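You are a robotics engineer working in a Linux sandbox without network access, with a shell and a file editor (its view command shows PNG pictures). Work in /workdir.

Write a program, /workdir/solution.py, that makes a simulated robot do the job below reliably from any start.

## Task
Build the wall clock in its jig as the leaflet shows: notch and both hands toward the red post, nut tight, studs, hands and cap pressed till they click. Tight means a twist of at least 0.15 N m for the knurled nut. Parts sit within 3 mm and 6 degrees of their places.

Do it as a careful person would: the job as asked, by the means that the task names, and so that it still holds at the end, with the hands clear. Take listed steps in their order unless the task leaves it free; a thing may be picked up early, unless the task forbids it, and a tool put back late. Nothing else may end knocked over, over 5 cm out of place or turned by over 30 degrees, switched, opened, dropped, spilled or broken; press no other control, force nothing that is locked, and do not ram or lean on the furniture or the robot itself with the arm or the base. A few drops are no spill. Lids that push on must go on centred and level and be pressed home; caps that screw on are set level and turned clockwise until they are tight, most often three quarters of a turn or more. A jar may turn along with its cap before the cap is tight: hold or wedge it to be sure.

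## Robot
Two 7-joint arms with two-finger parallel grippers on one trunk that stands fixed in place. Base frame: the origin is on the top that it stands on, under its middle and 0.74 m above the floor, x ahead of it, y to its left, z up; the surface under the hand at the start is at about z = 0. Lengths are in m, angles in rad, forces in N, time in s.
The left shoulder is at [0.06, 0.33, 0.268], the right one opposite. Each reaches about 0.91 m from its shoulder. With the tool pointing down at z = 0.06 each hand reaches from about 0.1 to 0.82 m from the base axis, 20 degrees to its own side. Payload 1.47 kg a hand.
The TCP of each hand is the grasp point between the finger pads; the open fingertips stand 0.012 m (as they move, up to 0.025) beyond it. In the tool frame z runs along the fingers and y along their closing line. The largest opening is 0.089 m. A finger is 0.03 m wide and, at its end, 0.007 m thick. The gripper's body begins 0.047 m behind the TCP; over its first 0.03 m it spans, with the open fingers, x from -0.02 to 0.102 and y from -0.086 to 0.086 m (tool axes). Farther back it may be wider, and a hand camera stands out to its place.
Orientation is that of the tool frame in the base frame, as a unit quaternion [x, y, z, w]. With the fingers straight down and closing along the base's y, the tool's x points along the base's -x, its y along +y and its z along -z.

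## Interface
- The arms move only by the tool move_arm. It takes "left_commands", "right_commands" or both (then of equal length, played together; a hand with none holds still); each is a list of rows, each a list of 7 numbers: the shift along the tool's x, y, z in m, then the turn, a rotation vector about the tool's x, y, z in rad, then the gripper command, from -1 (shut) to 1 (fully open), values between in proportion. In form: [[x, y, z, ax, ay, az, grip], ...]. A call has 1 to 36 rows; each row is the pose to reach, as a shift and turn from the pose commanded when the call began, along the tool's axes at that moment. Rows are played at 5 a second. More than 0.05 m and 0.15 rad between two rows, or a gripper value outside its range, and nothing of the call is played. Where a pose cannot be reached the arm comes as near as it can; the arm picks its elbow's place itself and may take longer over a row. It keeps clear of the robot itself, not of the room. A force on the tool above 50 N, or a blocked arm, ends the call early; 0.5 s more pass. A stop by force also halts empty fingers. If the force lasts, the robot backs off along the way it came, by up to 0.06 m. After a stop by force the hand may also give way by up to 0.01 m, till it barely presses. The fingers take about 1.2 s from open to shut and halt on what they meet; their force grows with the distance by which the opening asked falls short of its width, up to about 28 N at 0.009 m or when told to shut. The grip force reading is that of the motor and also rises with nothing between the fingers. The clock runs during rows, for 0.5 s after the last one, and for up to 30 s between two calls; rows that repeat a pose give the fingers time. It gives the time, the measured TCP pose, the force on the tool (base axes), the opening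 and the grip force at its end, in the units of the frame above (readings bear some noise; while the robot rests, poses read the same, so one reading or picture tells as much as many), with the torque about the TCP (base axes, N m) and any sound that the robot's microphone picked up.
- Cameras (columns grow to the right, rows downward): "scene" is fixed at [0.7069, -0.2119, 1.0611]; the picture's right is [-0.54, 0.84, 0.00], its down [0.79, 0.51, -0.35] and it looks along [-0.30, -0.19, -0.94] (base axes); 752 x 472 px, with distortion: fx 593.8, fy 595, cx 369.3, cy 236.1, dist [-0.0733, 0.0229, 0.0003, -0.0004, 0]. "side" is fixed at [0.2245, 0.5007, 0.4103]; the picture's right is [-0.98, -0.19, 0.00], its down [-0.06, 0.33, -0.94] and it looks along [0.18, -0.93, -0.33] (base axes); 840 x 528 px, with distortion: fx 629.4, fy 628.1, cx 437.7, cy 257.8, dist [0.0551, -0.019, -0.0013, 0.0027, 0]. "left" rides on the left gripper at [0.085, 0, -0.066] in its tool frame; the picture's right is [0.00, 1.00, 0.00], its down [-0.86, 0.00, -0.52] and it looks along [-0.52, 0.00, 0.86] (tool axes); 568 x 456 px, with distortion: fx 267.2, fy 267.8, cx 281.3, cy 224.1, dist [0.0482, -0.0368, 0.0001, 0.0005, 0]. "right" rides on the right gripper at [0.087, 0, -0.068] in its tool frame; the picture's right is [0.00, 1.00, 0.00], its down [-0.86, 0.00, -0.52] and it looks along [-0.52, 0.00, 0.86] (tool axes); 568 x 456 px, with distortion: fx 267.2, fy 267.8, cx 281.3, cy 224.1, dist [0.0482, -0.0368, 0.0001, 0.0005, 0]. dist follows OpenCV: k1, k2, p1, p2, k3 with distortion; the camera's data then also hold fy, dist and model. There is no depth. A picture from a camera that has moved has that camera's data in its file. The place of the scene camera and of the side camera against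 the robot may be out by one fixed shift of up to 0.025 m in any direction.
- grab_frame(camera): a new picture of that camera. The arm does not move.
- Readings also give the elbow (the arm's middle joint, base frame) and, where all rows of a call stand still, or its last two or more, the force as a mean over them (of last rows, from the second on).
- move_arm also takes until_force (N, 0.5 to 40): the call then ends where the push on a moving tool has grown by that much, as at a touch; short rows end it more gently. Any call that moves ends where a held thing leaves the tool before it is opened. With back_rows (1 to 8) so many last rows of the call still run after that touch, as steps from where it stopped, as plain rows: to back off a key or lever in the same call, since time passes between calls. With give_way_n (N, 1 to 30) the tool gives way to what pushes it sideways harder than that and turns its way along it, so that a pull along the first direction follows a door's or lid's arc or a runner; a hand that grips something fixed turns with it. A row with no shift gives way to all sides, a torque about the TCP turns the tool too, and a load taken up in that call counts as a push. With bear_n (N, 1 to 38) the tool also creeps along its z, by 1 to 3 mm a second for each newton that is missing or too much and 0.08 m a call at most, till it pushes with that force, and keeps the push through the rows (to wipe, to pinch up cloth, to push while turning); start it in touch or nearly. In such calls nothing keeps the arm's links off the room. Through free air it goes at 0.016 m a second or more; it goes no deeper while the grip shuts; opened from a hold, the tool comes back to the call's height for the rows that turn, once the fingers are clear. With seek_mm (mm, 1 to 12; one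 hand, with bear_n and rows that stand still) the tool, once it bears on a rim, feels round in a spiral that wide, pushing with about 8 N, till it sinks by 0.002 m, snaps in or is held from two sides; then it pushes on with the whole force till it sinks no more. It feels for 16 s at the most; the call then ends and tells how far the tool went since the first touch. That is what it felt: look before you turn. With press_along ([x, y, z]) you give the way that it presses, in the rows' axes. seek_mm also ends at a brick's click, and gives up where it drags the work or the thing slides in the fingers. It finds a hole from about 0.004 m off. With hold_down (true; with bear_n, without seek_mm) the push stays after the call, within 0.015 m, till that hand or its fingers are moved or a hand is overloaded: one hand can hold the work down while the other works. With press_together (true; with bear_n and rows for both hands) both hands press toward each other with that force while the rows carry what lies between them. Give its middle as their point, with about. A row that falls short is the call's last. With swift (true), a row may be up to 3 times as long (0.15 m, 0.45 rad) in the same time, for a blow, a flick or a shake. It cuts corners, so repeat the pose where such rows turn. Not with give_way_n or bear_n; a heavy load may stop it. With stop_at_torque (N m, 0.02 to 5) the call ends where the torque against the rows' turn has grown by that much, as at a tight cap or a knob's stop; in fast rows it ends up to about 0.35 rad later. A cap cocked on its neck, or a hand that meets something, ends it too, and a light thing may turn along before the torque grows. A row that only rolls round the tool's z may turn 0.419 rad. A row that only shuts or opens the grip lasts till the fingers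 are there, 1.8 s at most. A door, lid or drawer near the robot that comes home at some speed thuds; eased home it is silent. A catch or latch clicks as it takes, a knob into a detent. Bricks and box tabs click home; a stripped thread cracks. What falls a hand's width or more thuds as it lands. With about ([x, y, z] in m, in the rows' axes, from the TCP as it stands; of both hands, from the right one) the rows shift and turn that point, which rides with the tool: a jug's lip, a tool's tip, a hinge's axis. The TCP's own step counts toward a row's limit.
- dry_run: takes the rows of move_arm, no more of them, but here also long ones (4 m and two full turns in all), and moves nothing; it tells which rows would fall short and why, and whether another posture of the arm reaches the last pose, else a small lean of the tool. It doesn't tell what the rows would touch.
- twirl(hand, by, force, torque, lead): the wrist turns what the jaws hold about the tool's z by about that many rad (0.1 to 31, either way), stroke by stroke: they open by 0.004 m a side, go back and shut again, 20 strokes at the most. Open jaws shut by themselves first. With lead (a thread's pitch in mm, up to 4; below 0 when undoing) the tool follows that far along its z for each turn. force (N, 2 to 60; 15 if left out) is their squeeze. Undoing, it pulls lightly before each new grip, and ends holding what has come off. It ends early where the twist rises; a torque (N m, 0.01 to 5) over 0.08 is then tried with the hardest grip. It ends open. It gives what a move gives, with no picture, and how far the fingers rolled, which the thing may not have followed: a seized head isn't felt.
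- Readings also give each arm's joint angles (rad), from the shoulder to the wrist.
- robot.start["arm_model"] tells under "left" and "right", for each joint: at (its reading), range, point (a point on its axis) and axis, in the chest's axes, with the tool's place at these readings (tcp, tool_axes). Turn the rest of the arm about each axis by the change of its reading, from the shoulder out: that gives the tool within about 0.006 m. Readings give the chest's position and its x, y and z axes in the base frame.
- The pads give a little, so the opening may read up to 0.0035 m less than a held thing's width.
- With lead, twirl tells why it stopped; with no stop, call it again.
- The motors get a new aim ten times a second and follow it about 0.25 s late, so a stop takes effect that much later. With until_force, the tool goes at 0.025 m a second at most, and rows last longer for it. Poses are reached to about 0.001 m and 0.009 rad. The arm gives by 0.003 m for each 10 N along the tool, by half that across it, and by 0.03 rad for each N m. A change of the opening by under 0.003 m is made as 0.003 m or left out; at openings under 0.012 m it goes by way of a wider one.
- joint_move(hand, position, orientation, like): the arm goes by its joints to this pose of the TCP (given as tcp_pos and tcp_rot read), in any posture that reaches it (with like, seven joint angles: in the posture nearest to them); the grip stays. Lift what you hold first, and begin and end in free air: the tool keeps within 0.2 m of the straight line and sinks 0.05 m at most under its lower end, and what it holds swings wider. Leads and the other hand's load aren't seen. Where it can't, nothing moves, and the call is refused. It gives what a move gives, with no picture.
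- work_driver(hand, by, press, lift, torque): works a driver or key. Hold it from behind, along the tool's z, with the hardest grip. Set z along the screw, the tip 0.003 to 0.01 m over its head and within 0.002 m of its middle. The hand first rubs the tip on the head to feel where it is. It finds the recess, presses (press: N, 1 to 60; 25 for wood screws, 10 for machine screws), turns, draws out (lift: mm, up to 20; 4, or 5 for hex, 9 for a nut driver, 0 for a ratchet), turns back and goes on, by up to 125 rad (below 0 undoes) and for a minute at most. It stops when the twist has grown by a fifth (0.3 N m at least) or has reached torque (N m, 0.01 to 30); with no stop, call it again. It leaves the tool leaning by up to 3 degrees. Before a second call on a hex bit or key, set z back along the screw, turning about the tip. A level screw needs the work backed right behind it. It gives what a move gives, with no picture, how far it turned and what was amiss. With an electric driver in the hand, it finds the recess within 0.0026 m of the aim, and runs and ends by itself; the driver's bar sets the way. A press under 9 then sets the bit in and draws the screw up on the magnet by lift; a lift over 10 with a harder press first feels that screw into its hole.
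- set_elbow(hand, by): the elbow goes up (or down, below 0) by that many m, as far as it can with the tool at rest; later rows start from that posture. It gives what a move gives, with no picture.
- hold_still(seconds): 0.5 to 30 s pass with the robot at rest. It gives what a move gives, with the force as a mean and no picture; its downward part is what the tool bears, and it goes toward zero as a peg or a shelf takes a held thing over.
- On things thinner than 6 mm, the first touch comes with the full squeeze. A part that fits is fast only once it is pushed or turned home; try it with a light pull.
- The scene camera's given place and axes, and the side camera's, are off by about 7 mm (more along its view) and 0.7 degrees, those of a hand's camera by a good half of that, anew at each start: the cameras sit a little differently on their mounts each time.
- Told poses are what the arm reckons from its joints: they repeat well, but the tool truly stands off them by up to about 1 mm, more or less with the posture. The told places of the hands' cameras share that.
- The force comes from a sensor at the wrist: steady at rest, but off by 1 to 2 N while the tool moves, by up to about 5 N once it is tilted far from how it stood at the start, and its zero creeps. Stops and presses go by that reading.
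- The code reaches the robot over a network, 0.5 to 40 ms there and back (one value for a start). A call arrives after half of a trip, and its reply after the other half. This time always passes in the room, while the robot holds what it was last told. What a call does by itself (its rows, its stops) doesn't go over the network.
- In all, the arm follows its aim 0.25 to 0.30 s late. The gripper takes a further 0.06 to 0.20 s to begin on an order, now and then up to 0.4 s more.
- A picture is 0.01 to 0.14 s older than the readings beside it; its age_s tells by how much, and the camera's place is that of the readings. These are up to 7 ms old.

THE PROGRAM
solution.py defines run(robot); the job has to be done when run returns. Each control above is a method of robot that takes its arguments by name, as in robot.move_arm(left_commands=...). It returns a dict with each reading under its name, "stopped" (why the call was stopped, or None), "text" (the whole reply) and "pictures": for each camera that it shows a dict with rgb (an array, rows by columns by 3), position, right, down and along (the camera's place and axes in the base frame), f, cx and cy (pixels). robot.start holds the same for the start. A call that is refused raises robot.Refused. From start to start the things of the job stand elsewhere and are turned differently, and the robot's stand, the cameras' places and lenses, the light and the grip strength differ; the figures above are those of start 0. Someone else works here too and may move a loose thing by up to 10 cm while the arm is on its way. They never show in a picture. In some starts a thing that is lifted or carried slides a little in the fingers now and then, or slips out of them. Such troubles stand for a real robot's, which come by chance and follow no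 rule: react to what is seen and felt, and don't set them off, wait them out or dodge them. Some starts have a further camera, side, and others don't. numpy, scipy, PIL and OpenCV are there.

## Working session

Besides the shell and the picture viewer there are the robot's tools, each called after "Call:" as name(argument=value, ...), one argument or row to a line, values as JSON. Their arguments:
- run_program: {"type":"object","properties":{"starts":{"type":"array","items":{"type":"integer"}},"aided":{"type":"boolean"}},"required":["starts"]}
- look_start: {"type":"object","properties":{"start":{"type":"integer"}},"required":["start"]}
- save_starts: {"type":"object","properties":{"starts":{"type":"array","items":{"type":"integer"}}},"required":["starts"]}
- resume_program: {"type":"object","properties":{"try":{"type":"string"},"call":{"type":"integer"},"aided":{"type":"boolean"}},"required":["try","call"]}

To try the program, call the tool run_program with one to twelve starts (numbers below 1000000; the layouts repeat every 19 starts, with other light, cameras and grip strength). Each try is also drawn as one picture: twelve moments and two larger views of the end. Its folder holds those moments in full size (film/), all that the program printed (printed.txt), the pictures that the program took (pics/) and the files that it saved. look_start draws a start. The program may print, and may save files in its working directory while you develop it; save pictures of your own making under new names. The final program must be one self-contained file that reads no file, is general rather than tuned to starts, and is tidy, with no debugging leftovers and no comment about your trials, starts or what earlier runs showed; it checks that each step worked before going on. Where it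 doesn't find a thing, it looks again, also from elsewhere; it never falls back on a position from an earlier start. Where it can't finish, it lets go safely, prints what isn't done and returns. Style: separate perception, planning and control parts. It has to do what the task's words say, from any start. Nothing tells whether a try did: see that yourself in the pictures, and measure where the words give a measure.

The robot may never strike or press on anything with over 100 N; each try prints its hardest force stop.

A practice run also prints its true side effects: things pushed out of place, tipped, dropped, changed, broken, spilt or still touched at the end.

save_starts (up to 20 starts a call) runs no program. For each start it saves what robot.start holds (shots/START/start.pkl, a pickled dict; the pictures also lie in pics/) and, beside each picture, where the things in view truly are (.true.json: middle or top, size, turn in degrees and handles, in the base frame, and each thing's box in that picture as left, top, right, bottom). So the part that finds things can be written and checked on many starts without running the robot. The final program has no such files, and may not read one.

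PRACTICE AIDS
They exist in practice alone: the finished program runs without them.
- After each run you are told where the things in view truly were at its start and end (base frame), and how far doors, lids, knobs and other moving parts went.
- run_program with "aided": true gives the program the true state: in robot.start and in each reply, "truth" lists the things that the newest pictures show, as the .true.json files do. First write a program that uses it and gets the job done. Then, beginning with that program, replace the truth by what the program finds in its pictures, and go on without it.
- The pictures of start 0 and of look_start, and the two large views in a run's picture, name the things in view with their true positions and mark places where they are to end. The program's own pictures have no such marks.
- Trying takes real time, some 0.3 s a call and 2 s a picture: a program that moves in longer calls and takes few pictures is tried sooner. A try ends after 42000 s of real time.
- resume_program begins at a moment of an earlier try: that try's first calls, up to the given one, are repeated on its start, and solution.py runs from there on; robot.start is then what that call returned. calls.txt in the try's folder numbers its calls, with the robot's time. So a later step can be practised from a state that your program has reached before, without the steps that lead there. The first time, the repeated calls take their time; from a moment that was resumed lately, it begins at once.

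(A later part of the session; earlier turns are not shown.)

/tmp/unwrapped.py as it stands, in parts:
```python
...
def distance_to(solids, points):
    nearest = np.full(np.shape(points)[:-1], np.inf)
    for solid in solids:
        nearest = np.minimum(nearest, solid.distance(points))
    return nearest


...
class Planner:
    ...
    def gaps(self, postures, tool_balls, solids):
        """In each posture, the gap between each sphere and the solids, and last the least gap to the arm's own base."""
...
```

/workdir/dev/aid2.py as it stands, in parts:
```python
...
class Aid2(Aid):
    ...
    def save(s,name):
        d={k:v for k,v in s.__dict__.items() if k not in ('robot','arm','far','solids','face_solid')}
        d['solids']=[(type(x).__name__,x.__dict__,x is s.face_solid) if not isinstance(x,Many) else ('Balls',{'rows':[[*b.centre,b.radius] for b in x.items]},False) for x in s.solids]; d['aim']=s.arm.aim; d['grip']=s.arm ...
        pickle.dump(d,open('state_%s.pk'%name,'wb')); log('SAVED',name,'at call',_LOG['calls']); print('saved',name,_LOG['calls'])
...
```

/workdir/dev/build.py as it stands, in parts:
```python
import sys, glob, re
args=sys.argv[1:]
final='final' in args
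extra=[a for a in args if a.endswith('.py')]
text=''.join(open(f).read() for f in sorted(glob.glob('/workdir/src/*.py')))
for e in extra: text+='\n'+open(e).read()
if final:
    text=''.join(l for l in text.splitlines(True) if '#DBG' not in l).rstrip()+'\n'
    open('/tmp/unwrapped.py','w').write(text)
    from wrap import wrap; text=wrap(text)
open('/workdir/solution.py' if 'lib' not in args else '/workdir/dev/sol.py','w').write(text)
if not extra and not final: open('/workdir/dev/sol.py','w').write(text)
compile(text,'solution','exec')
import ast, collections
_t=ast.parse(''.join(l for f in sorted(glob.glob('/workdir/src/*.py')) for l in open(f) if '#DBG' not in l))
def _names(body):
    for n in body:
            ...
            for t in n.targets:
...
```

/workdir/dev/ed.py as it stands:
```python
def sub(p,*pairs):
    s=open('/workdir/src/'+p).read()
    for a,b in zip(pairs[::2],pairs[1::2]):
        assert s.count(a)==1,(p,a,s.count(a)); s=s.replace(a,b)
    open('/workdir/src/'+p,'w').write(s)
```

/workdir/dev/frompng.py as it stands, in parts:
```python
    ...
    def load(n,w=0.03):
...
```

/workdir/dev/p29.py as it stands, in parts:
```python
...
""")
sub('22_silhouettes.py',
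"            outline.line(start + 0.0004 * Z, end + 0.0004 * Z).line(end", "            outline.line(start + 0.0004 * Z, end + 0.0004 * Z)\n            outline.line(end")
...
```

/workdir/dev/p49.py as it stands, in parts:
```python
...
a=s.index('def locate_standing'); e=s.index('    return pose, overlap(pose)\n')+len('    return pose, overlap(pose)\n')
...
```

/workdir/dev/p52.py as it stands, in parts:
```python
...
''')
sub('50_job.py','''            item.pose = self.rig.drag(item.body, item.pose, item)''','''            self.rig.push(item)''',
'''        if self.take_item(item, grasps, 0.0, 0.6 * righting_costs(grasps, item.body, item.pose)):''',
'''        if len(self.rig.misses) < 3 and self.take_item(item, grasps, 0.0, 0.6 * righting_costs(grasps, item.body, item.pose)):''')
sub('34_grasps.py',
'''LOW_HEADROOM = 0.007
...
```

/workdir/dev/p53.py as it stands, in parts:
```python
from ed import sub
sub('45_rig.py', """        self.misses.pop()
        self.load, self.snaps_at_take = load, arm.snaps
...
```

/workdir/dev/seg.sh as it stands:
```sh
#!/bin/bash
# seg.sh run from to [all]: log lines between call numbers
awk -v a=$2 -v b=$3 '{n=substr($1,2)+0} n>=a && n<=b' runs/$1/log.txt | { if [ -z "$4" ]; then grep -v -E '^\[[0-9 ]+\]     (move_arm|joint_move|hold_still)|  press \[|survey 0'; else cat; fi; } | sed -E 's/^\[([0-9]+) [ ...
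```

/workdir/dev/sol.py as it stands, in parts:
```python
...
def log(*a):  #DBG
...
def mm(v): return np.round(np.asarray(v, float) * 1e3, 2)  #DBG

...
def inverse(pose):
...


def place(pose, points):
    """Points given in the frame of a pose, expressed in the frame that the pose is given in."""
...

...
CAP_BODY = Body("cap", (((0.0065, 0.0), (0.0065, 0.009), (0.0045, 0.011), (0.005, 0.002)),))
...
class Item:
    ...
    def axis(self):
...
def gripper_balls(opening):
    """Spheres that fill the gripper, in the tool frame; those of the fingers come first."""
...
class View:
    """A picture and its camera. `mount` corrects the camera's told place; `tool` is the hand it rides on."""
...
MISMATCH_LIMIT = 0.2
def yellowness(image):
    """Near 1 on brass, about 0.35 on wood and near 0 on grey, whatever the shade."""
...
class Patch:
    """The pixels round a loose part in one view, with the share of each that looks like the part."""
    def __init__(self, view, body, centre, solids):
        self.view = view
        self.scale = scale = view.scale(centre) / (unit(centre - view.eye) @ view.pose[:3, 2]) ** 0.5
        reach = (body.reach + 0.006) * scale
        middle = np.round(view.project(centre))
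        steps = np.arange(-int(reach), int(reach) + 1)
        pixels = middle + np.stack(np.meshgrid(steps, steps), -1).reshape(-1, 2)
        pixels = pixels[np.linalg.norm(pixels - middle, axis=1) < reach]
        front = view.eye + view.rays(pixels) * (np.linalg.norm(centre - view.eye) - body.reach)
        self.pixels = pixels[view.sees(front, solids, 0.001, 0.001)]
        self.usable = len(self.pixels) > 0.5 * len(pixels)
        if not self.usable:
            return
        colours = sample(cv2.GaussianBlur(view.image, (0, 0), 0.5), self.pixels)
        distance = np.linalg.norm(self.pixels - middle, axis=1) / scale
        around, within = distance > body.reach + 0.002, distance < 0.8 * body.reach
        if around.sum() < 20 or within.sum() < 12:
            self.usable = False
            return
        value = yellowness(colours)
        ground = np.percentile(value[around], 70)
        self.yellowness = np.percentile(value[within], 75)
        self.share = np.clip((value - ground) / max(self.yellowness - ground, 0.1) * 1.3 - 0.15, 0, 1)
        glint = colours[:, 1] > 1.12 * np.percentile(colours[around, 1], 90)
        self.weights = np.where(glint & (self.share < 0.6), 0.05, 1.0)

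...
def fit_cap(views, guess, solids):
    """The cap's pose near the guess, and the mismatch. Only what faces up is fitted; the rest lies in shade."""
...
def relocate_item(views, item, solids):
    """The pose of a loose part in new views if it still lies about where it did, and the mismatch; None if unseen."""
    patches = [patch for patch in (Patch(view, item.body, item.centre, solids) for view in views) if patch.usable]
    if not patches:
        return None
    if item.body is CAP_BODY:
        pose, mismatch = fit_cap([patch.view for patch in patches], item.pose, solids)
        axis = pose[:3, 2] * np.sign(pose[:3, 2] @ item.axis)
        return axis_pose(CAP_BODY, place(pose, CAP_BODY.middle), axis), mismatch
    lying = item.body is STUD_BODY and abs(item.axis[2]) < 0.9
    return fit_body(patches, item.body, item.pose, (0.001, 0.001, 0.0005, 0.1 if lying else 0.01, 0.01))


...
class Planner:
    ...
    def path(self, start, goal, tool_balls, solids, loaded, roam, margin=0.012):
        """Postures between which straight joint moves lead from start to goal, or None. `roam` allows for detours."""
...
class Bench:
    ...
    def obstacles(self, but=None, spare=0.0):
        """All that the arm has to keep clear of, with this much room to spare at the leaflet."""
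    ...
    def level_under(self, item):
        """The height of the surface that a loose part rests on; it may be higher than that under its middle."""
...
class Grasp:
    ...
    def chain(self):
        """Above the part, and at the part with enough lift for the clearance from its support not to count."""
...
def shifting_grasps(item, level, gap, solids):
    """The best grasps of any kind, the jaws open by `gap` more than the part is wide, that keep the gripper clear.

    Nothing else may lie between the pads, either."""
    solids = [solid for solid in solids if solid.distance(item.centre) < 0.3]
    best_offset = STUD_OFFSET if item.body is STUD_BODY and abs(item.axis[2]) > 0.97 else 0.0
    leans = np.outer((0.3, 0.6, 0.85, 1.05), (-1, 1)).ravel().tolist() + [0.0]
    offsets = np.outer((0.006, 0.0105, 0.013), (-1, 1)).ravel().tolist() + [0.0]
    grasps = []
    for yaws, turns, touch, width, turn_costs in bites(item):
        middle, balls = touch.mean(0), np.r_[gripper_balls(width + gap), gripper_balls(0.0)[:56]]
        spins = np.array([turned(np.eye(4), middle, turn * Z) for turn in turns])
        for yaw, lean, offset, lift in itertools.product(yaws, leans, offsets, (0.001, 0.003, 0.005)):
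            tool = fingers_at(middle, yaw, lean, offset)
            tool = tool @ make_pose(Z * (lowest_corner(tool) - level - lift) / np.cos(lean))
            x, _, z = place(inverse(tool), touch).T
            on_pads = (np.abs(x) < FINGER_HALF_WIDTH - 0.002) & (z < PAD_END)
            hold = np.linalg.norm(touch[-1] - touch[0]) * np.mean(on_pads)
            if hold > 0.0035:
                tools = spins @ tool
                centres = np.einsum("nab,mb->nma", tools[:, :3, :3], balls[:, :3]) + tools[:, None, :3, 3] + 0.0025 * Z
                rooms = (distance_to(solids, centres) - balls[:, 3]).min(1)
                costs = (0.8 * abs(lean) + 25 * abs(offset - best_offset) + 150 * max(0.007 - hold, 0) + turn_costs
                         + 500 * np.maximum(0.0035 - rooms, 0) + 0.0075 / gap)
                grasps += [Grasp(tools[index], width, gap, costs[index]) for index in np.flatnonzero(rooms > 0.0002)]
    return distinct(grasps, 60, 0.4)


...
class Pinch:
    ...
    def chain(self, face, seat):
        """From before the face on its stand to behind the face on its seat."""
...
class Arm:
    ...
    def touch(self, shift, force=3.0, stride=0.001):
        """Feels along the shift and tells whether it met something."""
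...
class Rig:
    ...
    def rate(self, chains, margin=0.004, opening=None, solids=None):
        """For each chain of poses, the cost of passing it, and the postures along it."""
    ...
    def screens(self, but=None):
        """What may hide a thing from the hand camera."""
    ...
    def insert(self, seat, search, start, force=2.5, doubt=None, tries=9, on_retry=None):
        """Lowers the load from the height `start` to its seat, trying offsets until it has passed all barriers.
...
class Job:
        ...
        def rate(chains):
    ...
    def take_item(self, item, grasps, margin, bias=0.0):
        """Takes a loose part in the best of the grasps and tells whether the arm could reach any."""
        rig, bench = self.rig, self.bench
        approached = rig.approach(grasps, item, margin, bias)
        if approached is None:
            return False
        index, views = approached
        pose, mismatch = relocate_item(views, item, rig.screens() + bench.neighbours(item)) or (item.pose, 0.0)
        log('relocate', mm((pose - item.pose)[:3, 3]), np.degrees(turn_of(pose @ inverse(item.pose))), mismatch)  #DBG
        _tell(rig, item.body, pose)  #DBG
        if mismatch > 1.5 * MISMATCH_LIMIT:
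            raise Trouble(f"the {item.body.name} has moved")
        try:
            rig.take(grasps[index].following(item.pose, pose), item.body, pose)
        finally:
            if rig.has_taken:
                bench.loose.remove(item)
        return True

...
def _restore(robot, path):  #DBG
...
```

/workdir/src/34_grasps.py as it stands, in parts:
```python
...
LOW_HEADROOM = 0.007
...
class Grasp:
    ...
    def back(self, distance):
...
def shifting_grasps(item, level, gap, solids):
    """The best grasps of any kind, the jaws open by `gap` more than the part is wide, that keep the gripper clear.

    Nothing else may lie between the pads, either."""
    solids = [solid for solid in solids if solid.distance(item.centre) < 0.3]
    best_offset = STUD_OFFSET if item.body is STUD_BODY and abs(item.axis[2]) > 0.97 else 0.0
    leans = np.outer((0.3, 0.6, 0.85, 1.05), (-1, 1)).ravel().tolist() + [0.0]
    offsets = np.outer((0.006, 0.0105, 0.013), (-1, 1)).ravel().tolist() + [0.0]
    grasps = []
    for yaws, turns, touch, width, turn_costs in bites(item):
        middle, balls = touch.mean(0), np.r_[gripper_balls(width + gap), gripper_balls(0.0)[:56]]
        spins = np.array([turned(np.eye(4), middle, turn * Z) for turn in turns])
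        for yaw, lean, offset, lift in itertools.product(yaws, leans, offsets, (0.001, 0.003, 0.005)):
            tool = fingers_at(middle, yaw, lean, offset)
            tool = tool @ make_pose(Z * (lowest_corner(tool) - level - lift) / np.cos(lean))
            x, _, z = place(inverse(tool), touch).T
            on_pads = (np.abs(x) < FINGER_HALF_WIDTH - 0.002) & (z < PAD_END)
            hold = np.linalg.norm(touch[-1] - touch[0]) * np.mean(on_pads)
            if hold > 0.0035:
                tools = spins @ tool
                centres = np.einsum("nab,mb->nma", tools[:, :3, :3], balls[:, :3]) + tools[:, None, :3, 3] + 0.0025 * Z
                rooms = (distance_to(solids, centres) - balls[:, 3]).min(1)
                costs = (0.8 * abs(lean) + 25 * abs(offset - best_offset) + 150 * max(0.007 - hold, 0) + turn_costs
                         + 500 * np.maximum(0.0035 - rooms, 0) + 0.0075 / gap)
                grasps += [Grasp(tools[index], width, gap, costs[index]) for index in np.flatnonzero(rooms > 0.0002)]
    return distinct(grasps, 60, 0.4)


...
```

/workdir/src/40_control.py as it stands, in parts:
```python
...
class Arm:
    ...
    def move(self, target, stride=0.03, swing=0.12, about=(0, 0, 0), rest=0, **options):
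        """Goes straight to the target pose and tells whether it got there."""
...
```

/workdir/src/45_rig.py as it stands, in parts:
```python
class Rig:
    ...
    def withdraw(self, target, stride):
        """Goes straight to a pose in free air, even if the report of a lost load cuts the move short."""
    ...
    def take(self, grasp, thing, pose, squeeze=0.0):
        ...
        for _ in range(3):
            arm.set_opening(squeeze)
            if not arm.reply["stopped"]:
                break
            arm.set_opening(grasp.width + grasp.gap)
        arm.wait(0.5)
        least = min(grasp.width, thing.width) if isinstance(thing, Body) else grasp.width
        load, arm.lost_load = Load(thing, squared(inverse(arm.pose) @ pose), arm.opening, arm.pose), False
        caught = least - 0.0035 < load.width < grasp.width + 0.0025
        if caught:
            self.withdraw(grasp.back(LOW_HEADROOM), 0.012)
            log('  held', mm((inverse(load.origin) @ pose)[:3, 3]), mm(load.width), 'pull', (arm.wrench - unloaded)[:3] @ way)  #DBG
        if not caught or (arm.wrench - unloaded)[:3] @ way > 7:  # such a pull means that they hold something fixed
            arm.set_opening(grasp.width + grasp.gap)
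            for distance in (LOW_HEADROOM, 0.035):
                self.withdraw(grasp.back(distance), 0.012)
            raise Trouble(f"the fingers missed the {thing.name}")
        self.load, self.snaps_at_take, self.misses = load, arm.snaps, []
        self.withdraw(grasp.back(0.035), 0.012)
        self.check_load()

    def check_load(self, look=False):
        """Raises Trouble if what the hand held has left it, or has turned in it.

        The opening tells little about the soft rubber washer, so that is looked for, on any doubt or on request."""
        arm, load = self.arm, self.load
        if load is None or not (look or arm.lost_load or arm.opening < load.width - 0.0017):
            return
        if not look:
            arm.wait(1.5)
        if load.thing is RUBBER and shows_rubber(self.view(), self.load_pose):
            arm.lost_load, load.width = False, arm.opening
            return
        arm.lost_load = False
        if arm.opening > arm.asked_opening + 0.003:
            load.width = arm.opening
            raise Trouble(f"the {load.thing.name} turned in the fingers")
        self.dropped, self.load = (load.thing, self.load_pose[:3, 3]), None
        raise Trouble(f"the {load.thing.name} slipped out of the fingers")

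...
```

```bash
cd /workdir/dev && cat > p54.py <<'EOF'
from ed import sub
sub('22_silhouettes.py', """        value = yellowness(colours)
        ground =""", """        self.in_sight = within.sum() / np.pi / (0.8 * body.reach * scale) ** 2  # the share of the part's middle
        value = yellowness(colours)
        ground =""",
"""    patches = [patch for patch in (Patch(view, item.body, item.centre, solids) for view in views) if patch.usable]
    if not patches:
        return None
    if item.body is CAP_BODY:
        pose, mismatch = fit_cap([patch.view for patch in patches], item.pose""", """    patches = [Patch(view, item.body, item.centre, solids) for view in views]
    patches = [patch for patch in patches if patch.usable and patch.in_sight > 0.35]
    if not patches:
        return None
    if item.body is CAP_BODY:
        pose, mismatch = fit_cap([patch.view for patch in patches], item.pose""")
sub('34_grasps.py', """        middle, balls = touch.mean(0), np.r_[gripper_balls(width + gap), gripper_balls(0.0)[:56]]
""", """        middle, least = touch.mean(0), min(width, body.width) - 0.002
        balls = np.r_[gripper_balls(width + gap), gripper_balls(least)[:56]]
""")
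sub('50_job.py', """        if mismatch > 1.5 * MISMATCH_LIMIT:
            raise""", """        if mismatch > 1.5 * MISMATCH_LIMIT:
            rig.misses.append(grasps[index])
            raise""")
EOF
python3 p54.py; cd ..; python3 dev/build.py lib; grep -n "CAP\b\|CAP_BODY\|STUD_BODY\|NUT_BODY" src/10_models.py; grep -n "def gripper_balls" -A22 src/30_planning.py
cat > dev/t105.py <<'EOF'
import sys, numpy as np, time, pickle
sys.path.insert(0,'dev')
import sol; from sol import *
sol.log=lambda *a:None
class R: pass
np.set_printoptions(precision=1,suppress=True,linewidth=200)
def test(job,item):
    b=job.bench; rig=job.rig
    solids=b.obstacles(item)+job.arm.planner.no_hand_zone; out=[]
    for gap in (0.008,0.004,0.002):
        g=shifting_grasps(item,b.level_under(item),gap,solids); n=0
        for op in {k.width+k.gap for k in g}:
            n+=np.isfinite(rig.rate([k.chain() for k in g if k.width+k.gap==op],0,op,b.obstacles(item))[0]).sum()
        out.append((len(g),int(n)))
    return out
for run in sys.argv[1:]:
    job=sol._restore(R(),f'runs/{run}/state_01.pk'); b=job.bench
    for item in b.loose:
        p=place(inverse(b.jig),item.centre)
        if np.linalg.norm(p[:2])<0.13: print(run,item.body.name,p*1e3,item.axis@b.jig[:3,:3],test(job,item))
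job=sol._restore(R(),f'runs/082_start308/state_01.pk'); b=job.bench
item=min(b.loose,key=lambda i:np.linalg.norm(i.centre-b.jig[:3,3]))
for f in ('0070','0073'):
    d=pickle.load(open(f'runs/082_start308/{f}_approach.pkl','rb')); v=View(d['pic'],d['mount'],d['tool'],d['w'])
    p=Patch(v,item.body,item.centre,job.rig.screens()); print(p.usable,p.in_sight)
EOF
python3 dev/t105.py 082_start298 082_start308 082_start299 082_start295
```

```text
75:CAP = Part("cap", 0.0065, 0.0015, 0.011, 0.1)
117:STUD_BODY = Body("stud", (((0.006, 0.0), (0.006, 0.0088), (0.0048, 0.01), (0.005, 0.0012)),
119:NUT_BODY = Body("nut", (((0.0125, 0.0), (0.0125, 0.009)),))
120:CAP_BODY = Body("cap", (((0.0065, 0.0), (0.0065, 0.009), (0.0045, 0.011), (0.005, 0.002)),))
121:BODIES = {NUT: NUT_BODY, CAP: CAP_BODY}Traceback (most recent call last):
  File "/workdir/dev/t105.py", line 20, in <module>
    if np.linalg.norm(p[:2])<0.13: print(run,item.body.name,p*1e3,item.axis@b.jig[:3,:3],test(job,item))
                                                                                         ~~~~^^^^^^^^^^
  File "/workdir/dev/t105.py", line 11, in test
    g=shifting_grasps(item,b.level_under(item),gap,solids); n=0
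  File "/workdir/dev/sol.py", line 1940, in shifting_grasps
    middle, least = touch.mean(0), min(width, body.width) - 0.002
                                              ^^^^
NameError: name 'body' is not defined. Did you mean: 'Body'?
```

```bash
cd /workdir && sed -i 's/min(width, body.width) - 0.002/min(width, item.body.width) - 0.002/' src/34_grasps.py && python3 dev/build.py lib; grep -n "def gripper_balls" -A22 src/*.py; python3 dev/t105.py 082_start298 082_start308 082_start299 082_start295; grep -n "cap" runs/073_start298/log.txt | head -20
```

```text
src/10_models.py:176:def gripper_balls(opening):
src/10_models.py-177-    """Spheres that fill the gripper, in the tool frame; those of the fingers come first."""
src/10_models.py-178-    tip, half = fingertip(opening), opening / 2
src/10_models.py-179-    rows = []
src/10_models.py-180-    for side, (back, radius) in itertools.product((-1, 1), ((0.003, 0.0035), (0.009, 0.0035), (0.018, 0.006),
src/10_models.py-181-                                                           (0.027, 0.006), (0.036, 0.006), (0.045, 0.008))):
src/10_models.py-182-        rows += [(x, side * (half + radius), tip - back, radius)
src/10_models.py-183-                 for x in np.linspace(-1, 1, 6 if radius < 0.005 else 4) * (FINGER_HALF_WIDTH - 0.85 * radius)]
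src/10_models.py-184-    joint, knuckle = np.array([half + 0.01, tip - 0.055]), np.array([0.043 + 0.362 * opening, -0.043 - 0.36 * opening])
src/10_models.py-185-    for side, x, share in itertools.product((-1, 1), (-0.006, 0.006), np.linspace(0, 1, 4)):
src/10_models.py-186-        y, z = joint + share * (knuckle - joint)
src/10_models.py-187-        rows.append((x, side * y, z, 0.01))
src/10_models.py-188-    rows += [(x, y, -0.063, 0.013) for x in (-0.01, 0.01) for y in (-0.036, -0.012, 0.012, 0.036)]
src/10_models.py-189-    rows += [(0, y, z, 0.028) for y in (-0.021, 0.021) for z in (-0.085, -0.11, -0.135)]
src/10_models.py-190-    rows += [(-0.043, y, z, 0.012) for y in (-0.007, 0.007) for z in (-0.093, -0.117)]
src/10_models.py-191-    rows += [(0.087, 0, -0.087, 0.023), (0.058, 0, -0.112, 0.012)]
src/10_models.py-192-    rows += [(0, 0, -0.17, 0.04), (0, 0, -0.215, 0.042), (0, 0, -0.262, 0.046)]
src/10_models.py-193-    return np.array(rows)
src/10_models.py-194-
src/10_models.py-195-
src/10_models.py-196-def jig_solids(jig):
src/10_models.py-197-    return [Box.spanning(jig, PLATE_LOW, PLATE_HIGH),
src/10_models.py-198-            Box.spanning(jig, (-HOUSING_HALF, -HOUSING_HALF, 0), (HOUSING_HALF, HOUSING_HALF, HOUSING_TOP)),
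082_start298 cap [37.  43.3 15.2] [-0. -0.  1.] [(0, 0), (0, 0), (0, 0)]
082_start298 stud [-106.5  -27.5    5.6] [-0.2  1.  -0. ] [(32, 31), (32, 31), (32, 31)]
082_start298 nut [57.3  3.  17.7] [-0. -0.  1.] [(26, 24), (28, 26), (28, 26)]
082_start298 stud [101.5 -77.    6.5] [ 0. -0. -1.] [(22, 22), (22, 22), (22, 22)]
082_start308 stud [61.  22.6 16.3] [-0.7 -0.7 -0. ] [(9, 8), (17, 14), (19, 14)]
082_start308 nut [121.4 -21.7  11.2] [0.6 0.  0.8] [(6, 4), (6, 4), (6, 4)]
082_start299 stud [ -1.4 -49.4  16.2] [-0.9 -0.5 -0. ] [(4, 4), (4, 4), (6, 6)]
082_start295 stud [-68.5  36.   15.8] [-0.9 -0.5 -0. ] [(17, 17), (19, 19), (19, 19)]
082_start295 cap [-42.9 105.3   5.5] [-0.  0.  1.] [(60, 60), (60, 60), (60, 60)]
082_start295 stud [-8.8 68.7 16. ] [ 0.1 -1.  -0. ] [(45, 44), (45, 44), (45, 44)]
True 0.13690839240954503
True 1.0068946585585368
54:[48 73 88] found cap [413.8  256.07  15.11] [-0.  0.  1.] 0.03428571428571427
132:[125 205 187] inspect cap 2 [-0.19 -0.51  0.63] [-0.  0.  1.] 0.10838709677419356
895:[815 1332 1784] STEP 15 the cap
900:[821 1339 1789] inspect cap 2 [ 1.3  -0.11 -0.3 ] [0. 0. 1.] 0.11612903225806452
921:[841 1364 1809]   insert cap offset [-0.16 -0.12] 0.03 stop 102.67 True
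952:[863 1395 1863] seated cap [-0.37  0.65 -0.74] [-0.  0.  0.] 0.7205882352941176
```

```bash
cd /workdir && W=200 bash dev/seg.sh 073_start298 118 150 all | cut -c1-200; sed -n 196,210p src/10_models.py; grep -n "HOUSING_HALF\|POSTS\|POST_RADIUS" src/10_models.py | head; ls runs/073_start298/01[23]*.pkl; python3 - <<'EOF'
import pickle, numpy as np, glob
from PIL import Image
fs=sorted(glob.glob('/workdir/runs/073_start298/01[23]*_approach.pkl'))[-2:]
print(fs)
ims=[pickle.load(open(f,'rb'))['pic']['rgb'] for f in fs]
Image.fromarray(np.hstack(ims).astype(np.uint8)).save('/workdir/view/a.png')
EOF
```

```text
118 joint_move p [335.8 463.1 107.4] F [ 0.1 0. -0.4] w 20.3 
119 joint_move p [400.4 278.4 93.9] F [ 0.1 0.2 -0.2] w 20.3 
120 hold_still {'seconds': 0.5} p [400.5 278.9 94.3] F [0.5 0.1 0. ] w 20.3 
122 joint_move p [412.4 255.7 138.8] F [ 0.3 0.1 -0.2] w 20.3 
123 joint_move p [412.1 255.4 98.1] F [ 0.2 -0.1 -0.2] w 20.3 
124 hold_still {'seconds': 0.5} p [412.1 255.4 98.9] F [ 0.3 -0.2 -0.3] w 20.3 
125 inspect cap 2 [-0.19 -0.51 0.63] [-0. 0. 1.] 0.108
126 move_arm p [412.1 255.4 98.8] F [ 0.3 -0.1 -0.3] w 20.3 
126 sighting ways 1
127 joint_move p [424.1 254.1 143.8] F [ 0. 0.3 -0.3] w 20.3 
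128 joint_move p [423.7 254.2 103. ] F [ 0.4 0. -0.3] w 20.3 
130 hold_still {'seconds': 0.5} p [424. 254.2 103.1] F [ 0.6 0.2 -0.4] w 20.3 
132 move_arm {'until_force': 6} p [423.2 254.3 62.6] F [ 0.3 -0.3 -0.4] w 20.3 
133 hold_still {'seconds': 0.5} p [423.5 254.3 63. ] F [ 0.2 -0.1 -0.3] w 20.3 
134 relocate [0. 0. 0.] [ 0. 0. -0.] 0.0
135 move_arm p [424. 253.9 53.1] F [ 0. 0.2 -0.4] w 20.3 
136 move_arm {'until_force': 2.5} p [423.9 253.9 35.1] OFF [-0.09 0.3 -2.02] 0.004 F [-0.1 0. -0.1] w 20.3 stopped in row 11 (left hand): touch
136 take: touched True short -2.98
137 move_arm p [423.9 254. 35.8] F [-0.1 -0.2 -0.1] w 20.3 
138 move_arm p [423.6 252.8 36. ] F [ 0.5 -2.1 -0.2] w 12.9 
139 hold_still {'seconds': 0.5} p [423.6 252.8 36. ] F [ 0.4 -2.4 -0.2] w 12.9 
139 held [-10.27 -1.41 25.75] 12.9
140 move_arm p [423. 252.8 68.7] OFF [-0.83 1.51 4.38] 0.010 F [ 4. -4.2 -12.3] w 12.9 
141 move_arm p [423. 252.9 85.8] F [ 3.4 -4.2 -10.5] w 12.9 
142 joint_move p [422.9 252.8 112.2] F [0.4 0.2 0. ] w 12.9 
143 joint_move p [551.3 322.6 66.1] F [0.2 0. 0. ] w 12.9 
145 move_arm {'until_force': 5} p [550.4 322.6 33.6] F [ 0.5 -0.2 -0.3] w 12.9 
146 move_arm {'until_force': 2.5} p [551.2 322.7 26.7] OFF [ 0.06 -0.35 -3.95] 0.006 F [0.2 0. 0.4] w 12.9 stopped in row 11 (left hand): touch
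147 move_arm p [551.2 322.7 26.6] F [ 0.3 -0.1 -0.1] w 20.7 
148 move_arm p [551. 322.7 66.8] F [ 0.3 0.1 -0.3] w 20.7 
148 no path False
148 no path False
149 joint_move p [589. 316.4 210. ] F [ 0.4 0.5 -0.3] w 20.7 
150 joint_move p [275.5 329.4 125.4] F [ 0.2 0.2 -0.7] w 20.7 
def jig_solids(jig):
    return [Box.spanning(jig, PLATE_LOW, PLATE_HIGH),
            Box.spanning(jig, (-HOUSING_HALF, -HOUSING_HALF, 0), (HOUSING_HALF, HOUSING_HALF, HOUSING_TOP)),
            Box.spanning(jig, (-MOVEMENT_HALF, -MOVEMENT_HALF, 0), (MOVEMENT_HALF, MOVEMENT_HALF, MOVEMENT_TOP)),
            Column(jig[:2, 3], 0.004, 0, SHAFT_TIP),
            Column(place(jig, (*RED_POST, 0)), RED_POST_RADIUS, 0, RED_POST_TOP),
            *[Column(place(jig, (*post, 0)), POST_RADIUS, 0, POST_TOP) for post in POSTS]]


def board_solids(board):
    return [Box.spanning(board, (-BOARD_HALF[0], -BOARD_HALF[1], 0), (*BOARD_HALF, BOARD_TOP)),
            *[Box.spanning(board, (x - 0.018, y - half, 0), (x + 0.018, y + half, RIDGE_TOP)) for (x, y), half in RIDGES]]


def on_its_rim(pose):
6:POSTS = [(x, y) for x in (-0.055, 0.055) for y in (-0.055, 0.055)]
7:POST_RADIUS, POST_TOP = 0.0059, 0.0663
8:RED_POST, RED_POST_RADIUS, RED_POST_TOP = (0.098, 0.0), 0.0039, 0.08
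9:HOUSING_HALF, POCKET_HALF, HOUSING_TOP = 0.0358, 0.0288, 0.057
198:            Box.spanning(jig, (-HOUSING_HALF, -HOUSING_HALF, 0), (HOUSING_HALF, HOUSING_HALF, HOUSING_TOP)),
201:            Column(place(jig, (*RED_POST, 0)), RED_POST_RADIUS, 0, RED_POST_TOP),
202:            *[Column(place(jig, (*post, 0)), POST_RADIUS, 0, POST_TOP) for post in POSTS]]
runs/073_start298/0121_confirm.pkl
runs/073_start298/0125_confirm.pkl
runs/073_start298/0131_approach.pkl
runs/073_start298/0134_approach.pkl
['/workdir/runs/073_start298/0131_approach.pkl', '/workdir/runs/073_start298/0134_approach.pkl']
```

View /workdir/view/a.png

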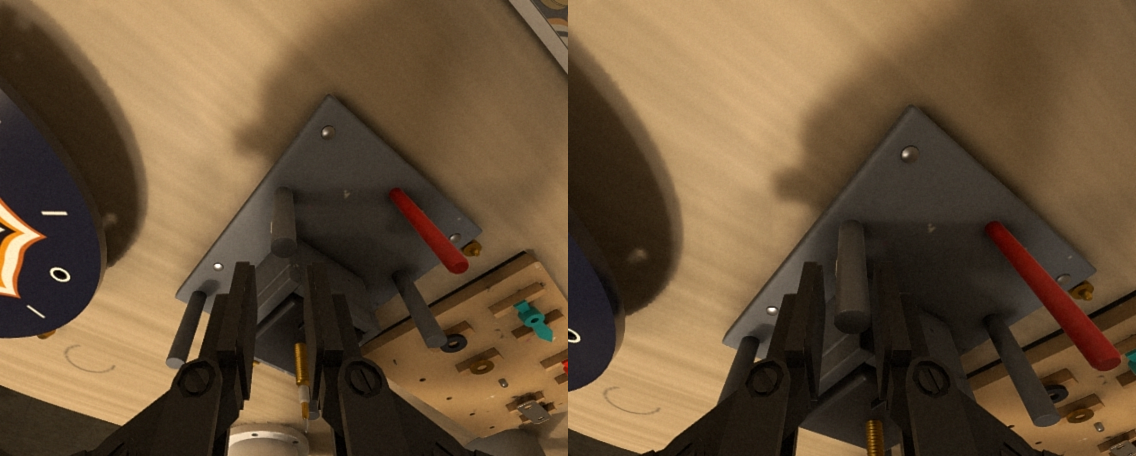

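```bash
cd /workdir && grep -n "def move" -A14 src/40_control.py; cd dev && cat > p55.py <<'EOF'
from ed import sub
sub('34_grasps.py', """    Nothing else may lie between the pads, either.\"\"\"
""", """    Nothing else may lie between the pads, either; only the cap, which is wider than a post, can be drawn up along one.\"\"\"
""",
"""        middle, least = touch.mean(0), min(width, item.body.width) - 0.002
        balls = np.r_[gripper_balls(width + gap), gripper_balls(least)[:56]]
""", """        middle, least = touch.mean(0), min(width, item.body.width) - 0.002
        balls = np.r_[gripper_balls(least)[:56], gripper_balls(width + gap)]
""",
"""                rooms = (distance_to(solids, centres) - balls[:, 3]).min(1)
                costs = (0.8 * abs(lean) + 25 * abs(offset - best_offset) + 150 * max(0.007 - hold, 0) + turn_costs
                         + 500 * np.maximum(0.0035 - rooms, 0) + 0.0075 / gap)
                grasps += [Grasp(tools[index], width, gap, costs[index]) for index in np.flatnonzero(rooms > 0.0002)]
""", """                gaps = distance_to(solids, centres) - balls[:, 3]
                pinches, rooms = -gaps[:, :56].min(1), gaps[:, 56:].min(1)
                costs = (0.8 * abs(lean) + 25 * abs(offset - best_offset) + 150 * max(0.007 - hold, 0) + turn_costs
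                         + 500 * np.maximum(0.0035 - rooms, 0) + 2000 * np.maximum(pinches, 0) + 0.0075 / gap)
                clear = (rooms > 0.0002) & (pinches < 0.002 * (item.body is CAP_BODY))
                grasps += [Grasp(tools[index], width, gap, costs[index]) for index in np.flatnonzero(clear)]
""")
sub('34_grasps.py', "    Nothing else may lie between the pads, either; only the cap, which is wider than a post, can be drawn up along one.", "    Nothing else may lie between the pads; only the cap, which is wider than a post, can be drawn up along one.")
sub('45_rig.py', """        caught = least - 0.0035 < load.width < grasp.width + 0.0025
        if caught:
            self.withdraw(grasp.back(LOW_HEADROOM), 0.012)
            log('  held', mm((inverse(load.origin) @ pose)[:3, 3]), mm(load.width), 'pull', (arm.wrench - unloaded)[:3] @ way)  #DBG
        if not caught or (arm.wrench - unloaded)[:3] @ way > 7:  # such a pull means that they hold something fixed
""", """        log('  held', mm((inverse(load.origin) @ pose)[:3, 3]), mm(load.width))  #DBG
        if not (least - 0.0035 < load.width < grasp.width + 0.0025 and self.comes_loose(grasp, unloaded)):
""",
"""    def check_load(self""", """    def comes_loose(self, grasp, unloaded):
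        \"\"\"Begins to lift, and tells whether the fingers are free to; they are not if they have shut on something fixed.\"\"\"
        self.withdraw(grasp.back(LOW_HEADROOM), 0.012)
        pull = (self.arm.wrench - unloaded)[:3] @ grasp.way
        log('  pull', round(pull, 1))  #DBG
        return pull < 7 or self.arm.move(grasp.back(0.03), 0.002, until_force=12)

    def check_load(self""")
sub('45_rig.py', "Begins to lift, and tells whether the fingers are free to; they are not if they have shut on something fixed.", "Begins to lift what the fingers have shut on, and tells whether it follows.")
EOF
python3 p55.py; cd ..; python3 dev/build.py lib; sed -i '/^job=sol._restore(R(),f.runs\/082_start308/,$d' dev/t105.py; ls -d runs/0{55,56,65,67,73}_*/state_01.pk | wc -l; nproc
```

```text
86:    def move(self, target, stride=0.03, swing=0.12, about=(0, 0, 0), rest=0, **options):
87-        """Goes straight to the target pose and tells whether it got there."""
88-        poses = self.line(target, stride, swing, about)
89-        reply = self.play(poses + poses[-1:] * rest, **options)
90-        return not reply["stopped"] and np.linalg.norm(self.pose[:3, 3] - target[:3, 3]) < 0.003
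91-
92-    def shift(self, shift, **options):
93-        return self.move(shifted(self.aim, shift), **options)
94-
95-    def settle(self, target, away, tolerance=0.00025, about=(0, 0, 0)):
96-        """Comes up to the target from `away` again and again until the tool's point `about` lands squarely on it."""
97-        axis, wanted = unit(away), place(target, about)
98-        aim = target
99-        for attempt in range(8):
100-            self.play(self.line(shifted(aim, away)) + [aim, aim])
52
2
```

```bash
cd /workdir && sed -n 1,191p src/40_control.py
```

```text
# ======================================================================================================================
# Control
# ======================================================================================================================

class Arm:
    """Moves one arm and keeps its latest readings."""

    HARDEST_PRESS = 45

    def __init__(self, robot, side):
        self.robot, self.side = robot, side
        self.reply = robot.start
        self.kinematics = Kinematics(robot.start, side)
        self.planner = Planner(self.kinematics)
        self.aim = self.pose
        self.grip = self.grip_for(self.opening)
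        self.snaps = 0  # how many have been heard
        self.lost_load = False

    @property
    def pose(self):
        return make_pose(self.reading("tcp_pos"), Rotation.from_quat(self.reading("tcp_rot")).as_matrix())

    @property
    def posture(self):
        return self.reading("joint angles")

    @property
    def opening(self):
        return float(self.reading("gripper_width"))

    @property
    def asked_opening(self):
        return (self.grip + 1) / 2 * FULL_OPENING

    @property
    def wrench(self):
        return np.r_[self.reading("wrist_force"), self.reading("wrist_torque")]

    def reading(self, name):
        return np.array(self.reply[f"{self.side}_{name}"], float)

    @staticmethod
    def grip_for(opening):
        return float(np.clip(2 * opening / FULL_OPENING - 1, -1, 1))

    def call(self, control, aim, **arguments):
        """Runs a control and keeps track of the commanded pose, from which the next rows count."""
        _LOG['calls'] += 1  #DBG
        self.reply = getattr(self.robot, control)(**arguments)
        _LOG['t'] = self.reply['t']  #DBG
        self.snaps += "snap" in str(self.reply.get("heard"))
        self.lost_load |= "left the tool" in str(self.reply["stopped"])
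        miss = np.eye(4) if aim is None else inverse(aim) @ self.pose
        off_course = np.linalg.norm(miss[:3, 3]) > 0.0016 or np.linalg.norm(turn_of(miss)) > 0.02
        self.aim = self.pose if aim is None or off_course else aim
        log('   ', control, {k: v for k, v in arguments.items() if 'commands' not in k and k not in ('position', 'orientation', 'like', 'hand')} or '', 'p', mm(self.pose[:3, 3]), 'OFF %s %.3f' % (mm(miss[:3, 3]), np.linalg.norm(turn_of(miss))) if off_course else '', 'F', self.wrench[:3], 'w', mm(self.opening), ' | '.join(l for l in self.reply['text'].split('\n') if not l.startswith(('t:', 'left_', 'right_', 'chest')) and 'joints allow' not in l))  #DBG
        if 'hook' in _LOG: _LOG['hook'](self)  #DBG
        return self.reply

    def rows(self, poses):
        steps = inverse(self.aim) @ np.array(poses)
        return {f"{self.side}_commands": [[*map(float, step[:3, 3]), *map(float, turn_of(step)), self.grip] for step in steps]}

    def play(self, poses, **options):
        """Passes the poses, one a row."""
        return self.call("move_arm", poses[-1], **self.rows(poses), **options)

    def can_pass(self, poses):
        """Whether the robot itself expects to get through these poses from where it stands."""
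        _LOG['calls'] += 1  #DBG
        text = self.robot.dry_run(**self.rows(poses))["text"]
        if "would fall short" in text: log('DRY', text[text.find('would fall'):][:200])  #DBG
        return "would fall short" not in text

    def line(self, target, stride=0.03, swing=0.12, about=(0, 0, 0)):
        """Poses that lead from the commanded pose to the target while the tool's point `about` goes straight."""
        start, end = self.aim @ make_pose(about), target @ make_pose(about)
        step = inverse(start) @ end
        shift, turn = step[:3, 3], turn_of(step)
        count = int(np.ceil(max(np.linalg.norm(shift) / stride, np.linalg.norm(turn) / swing, 1)))
        count = max(min(count, 34), int(np.linalg.norm(shift) / 0.04) + 1, int(np.linalg.norm(turn) / 0.13) + 1)
        return [start @ make_pose(shift * share, turn * share) @ make_pose(-np.array(about))
                for share in np.arange(1, count + 1) / count]

    def move(self, target, stride=0.03, swing=0.12, about=(0, 0, 0), rest=0, **options):
        """Goes straight to the target pose and tells whether it got there."""
        poses = self.line(target, stride, swing, about)
        reply = self.play(poses + poses[-1:] * rest, **options)
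        return not reply["stopped"] and np.linalg.norm(self.pose[:3, 3] - target[:3, 3]) < 0.003

    def shift(self, shift, **options):
        return self.move(shifted(self.aim, shift), **options)

    def settle(self, target, away, tolerance=0.00025, about=(0, 0, 0)):
        """Comes up to the target from `away` again and again until the tool's point `about` lands squarely on it."""
        axis, wanted = unit(away), place(target, about)
        aim = target
        for attempt in range(8):
            self.play(self.line(shifted(aim, away)) + [aim, aim])
            miss = place(self.pose, about) - wanted
            across = miss - axis * (miss @ axis)
            if np.linalg.norm(across) < tolerance * (1 + attempt / 6) or self.lost_load:
                break
            aim = shifted(aim, -across * (0.8 if np.linalg.norm(across) > 0.0006 else 0.35))

    def touch(self, shift, force=3.0, stride=0.001):
        """Feels along the shift and tells whether it met something."""
        target = shifted(self.aim, shift)
        start = self.aim
        touched = bool(self.play(self.line(target, stride), until_force=force)["stopped"])
        if touched:
            way = unit(shift)
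            self.aim = shifted(start, way * ((self.pose[:3, 3] - start[:3, 3]) @ way))
        return touched

    def press(self, unloaded, depth, off_centre=0.0):
        """Bears down from a touch, step by step and without sideways load, until something snaps; then eases off.

        With `off_centre` the push is shared between the open fingers so that it acts that far along the tool's y."""
        start, snaps, load = self.aim, self.snaps, np.zeros(6)
        compliance = self.kinematics.compliance(self.posture)
        lever, hinge = start[:3, :3] @ (0, off_centre, fingertip(self.opening)), start[:3, 0]
        for _ in range(20):
            push = min(4.0, self.HARDEST_PRESS + 1 - load[2]) * Z - load[:3] * (0.7, 0.7, 0)
            imbalance = (load[3:] - np.cross(lever, load[:3])) @ hinge if off_centre else 0.0
            give = compliance @ np.r_[push, np.cross(lever, push) - imbalance * hinge]
            aim = shifted(turned(self.aim, self.aim[:3, 3], -give[3:]), -give[:3])
            reply = self.play([aim] * 3)
            load = self.wrench - unloaded
            log('  press', load, mm(self.pose[:3, 3] - start[:3, 3]), self.snaps > snaps, 'at', mm((load[3:] - np.cross(lever, load[:3])) @ hinge / max(load[2], 1)), 'turn', np.degrees(turn_of(inverse(start) @ self.pose)).round(2))  #DBG
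            if reply["stopped"]:
                break
            self.aim = aim
            if self.snaps > snaps or load[2] > self.HARDEST_PRESS or start[2, 3] - self.pose[2, 3] > depth:
                break
        self.move(start, stride=0.005, swing=0.01)

    def bearing_down(self, force):
        """The options of a move that keeps pushing straight down."""
        return {"bear_n": force, "press_along": [*map(float, -self.aim[2, :3])]}

    def seek(self):
        """Lets the tool feel round for a hole on whose rim its load stands."""
        self.play([self.aim] * 3, seek_mm=3, **self.bearing_down(5))
        self.aim = self.pose

    def set_opening(self, opening):
        self.grip = self.grip_for(opening)
        self.play([self.aim])

    def wait(self, seconds=0.6):
        self.call("hold_still", self.aim, seconds=seconds)

    def follow(self, route, target):
        """Passes the postures of a route by joint moves and ends at the target pose; a refused leg is halved."""
        stops = []
        for first, last in zip(route, route[1:]):
            ends = self.kinematics.forward(np.linspace(first, last, 5))[:, :3, 3]
            length = np.linalg.norm(np.diff(ends, axis=0), axis=1).sum()
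            sag = min(ends[0, 2], ends[-1, 2]) - ends[:, 2].min()
            count = int(max(length / 0.4, np.abs(last - first)[:6].max() / 1.3, min(sag / 0.02, 2))) + 1
            stops += list(np.linspace(first, last, count + 1)[1:])
        for _ in range(len(stops) + 30):
            pose = self.kinematics.forward(stops[0])[0] if len(stops) > 1 else target
            try:
                self.call("joint_move", pose, hand=self.side, position=[*map(float, pose[:3, 3])],
                          orientation=[*map(float, Rotation.from_matrix(pose[:3, :3]).as_quat())],
                          like=[*map(float, stops[0])])
            except self.robot.Refused:
                log('refused', traceback.format_exc(0), self.posture, stops[0])  #DBG
                if np.abs(stops[0] - self.posture).max() < 0.15:
                    return False
                stops.insert(0, (stops[0] + self.posture) / 2)
                continue
            stray = np.abs(self.posture - stops.pop(0)).max()
            if stray > 0.25: log('POSTURE differs', stray, self.posture)  #DBG
            if self.reply["stopped"] or (stops and stray > 0.6):
                return False
            if not stops:
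                return True
        return False

    def picture(self, camera=None):
        camera = camera or self.side
        _LOG['calls'] += 1  #DBG
        self.grabbed = self.robot.grab_frame(camera=camera)  #DBG
        return self.grabbed["pictures"][camera]  #DBG
        return self.robot.grab_frame(camera=camera)["pictures"][camera]
```

```bash
cd /workdir/dev && cat > p56.py <<'EOF'
from ed import sub
sub('45_rig.py', "return pull < 7 or self.arm.move(grasp.back(0.03), 0.002, until_force=12)", "return pull < 7 or not self.arm.touch((grasp.back(0.03) - self.arm.aim)[:3, 3], 12, 0.002)")
EOF
python3 p56.py; cd ..; python3 dev/build.py lib; python3 - <<'EOF' > /tmp/list.txt
import glob,re
d={}
for f in sorted(glob.glob('runs/0[5-8]*/state_01.pk')):
    r=f.split('/')[1]; n=int(r.split('start')[1]); 
    if int(r[:3])>=65: d[n%19]=r
    else: d.setdefault(n%19,r)
print(' '.join(d[k] for k in sorted(d)))
EOF
cat /tmp/list.txt; sed -i 's/<0.13:/<0.135:/' dev/t105.py; time python3 dev/t105.py $(cat /tmp/list.txt)
```

```text
065_start266 065_start267 065_start268 065_start269 082_start308 067_start271 067_start272 067_start273 067_start274 067_start275 082_start295 073_start296 073_start297 082_start298 082_start299 067_start281 067_start282 065_start264 065_start265
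065_start266 stud [ 87.6 -98.8   6.5] [ 0.3 -1.  -0. ] [(50, 42), (50, 42), (50, 42)]
065_start267 stud [-110.5  -17.5    6.3] [ 1.   0.1 -0. ] [(53, 49), (53, 49), (53, 49)]
065_start267 stud [ 71.8 -91.6   6. ] [-1. -0. -0.] [(45, 35), (47, 37), (49, 39)]
065_start267 cap [ 33.4 120.    5.5] [-0. -0.  1.] [(60, 60), (60, 60), (60, 60)]
065_start268 nut [-127.9  -13.4    3.4] [-0.  0.  1.] [(49, 46), (49, 46), (49, 46)]
065_start268 cap [ 40.  103.4   5.5] [-0. -0.  1.] [(60, 60), (60, 60), (60, 60)]
065_start268 stud [-17.3 108.3   6.1] [-1.  0. -0.] [(0, 0), (0, 0), (0, 0)]
065_start269 stud [-79.2 -91.9   6.7] [ 1.   0.2 -0. ] [(60, 58), (60, 58), (60, 58)]
065_start269 stud [-120.9  -41.2    6.4] [-0.9 -0.4 -0. ] [(60, 59), (60, 59), (60, 59)]
082_start308 stud [61.  22.6 16.3] [-0.7 -0.7 -0. ] [(9, 8), (17, 14), (19, 14)]
082_start308 nut [121.4 -21.7  11.2] [0.6 0.  0.8] [(6, 4), (6, 4), (6, 4)]
067_start271 stud [-101.   -31.4    6.4] [-1.   0.1 -0. ] [(60, 50), (60, 50), (60, 50)]
067_start273 stud [-28.4 -52.6  16.2] [ 0.5 -0.9 -0. ] [(4, 4), (5, 5), (5, 5)]
067_start274 stud [ -57.5 -109.9    6.2] [ 1.  -0.3 -0. ] [(60, 58), (60, 58), (60, 58)]
067_start275 stud [-124.9  -32.2    6.5] [-0.6 -0.8 -0. ] [(60, 54), (60, 54), (60, 54)]
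082_start295 stud [-68.5  36.   15.8] [-0.9 -0.5 -0. ] [(19, 17), (19, 19), (19, 19)]
082_start295 cap [-42.9 105.3   5.5] [-0.  0.  1.] [(60, 60), (60, 60), (60, 60)]
082_start295 stud [-8.8 68.7 16. ] [ 0.1 -1.  -0. ] [(45, 44), (45, 44), (45, 44)]
073_start297 stud [ -44.  -114.8    6.6] [ 1.  -0.3 -0. ] [(52, 51), (57, 55), (57, 55)]
082_start298 cap [37.  43.3 15.2] [-0. -0.  1.] [(4, 2), (4, 2), (2, 1)]
082_start298 stud [-106.5  -27.5    5.6] [-0.2  1.  -0. ] [(32, 31), (32, 31), (32, 31)]
082_start298 nut [57.3  3.  17.7] [-0. -0.  1.] [(26, 24), (28, 26), (28, 26)]
082_start298 stud [101.5 -77.    6.5] [ 0. -0. -1.] [(22, 22), (22, 22), (22, 22)]
082_start299 stud [ -1.4 -49.4  16.2] [-0.9 -0.5 -0. ] [(4, 4), (4, 4), (6, 6)]
067_start281 stud [-38.6 -84.7   6.1] [-0.4 -0.9 -0. ] [(16, 14), (20, 20), (20, 20)]
067_start281 stud [63.2 78.9  6.5] [-1.  -0.2 -0. ] [(9, 7), (9, 7), (9, 7)]
067_start282 nut [-119.5  -41.5    5.5] [-0.  0.  1.] [(60, 60), (60, 60), (60, 60)]
067_start282 stud [-46.  -83.    5.6] [ 0.4  0.9 -0. ] [(16, 12), (20, 14), (22, 17)]
065_start264 stud [76.9 12.4 15.9] [-0.7 -0.7 -0. ] [(18, 16), (23, 19), (21, 19)]
065_start264 stud [-111.8   20.6    6. ] [ 0.9 -0.4 -0. ] [(44, 43), (45, 43), (45, 43)]
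065_start265 cap [-105.5   58.4    6. ] [-0.  0.  1.] [(60, 55), (60, 55), (60, 55)]
real	1m8.637s
user	1m8.041s
sys	0m0.740s
```

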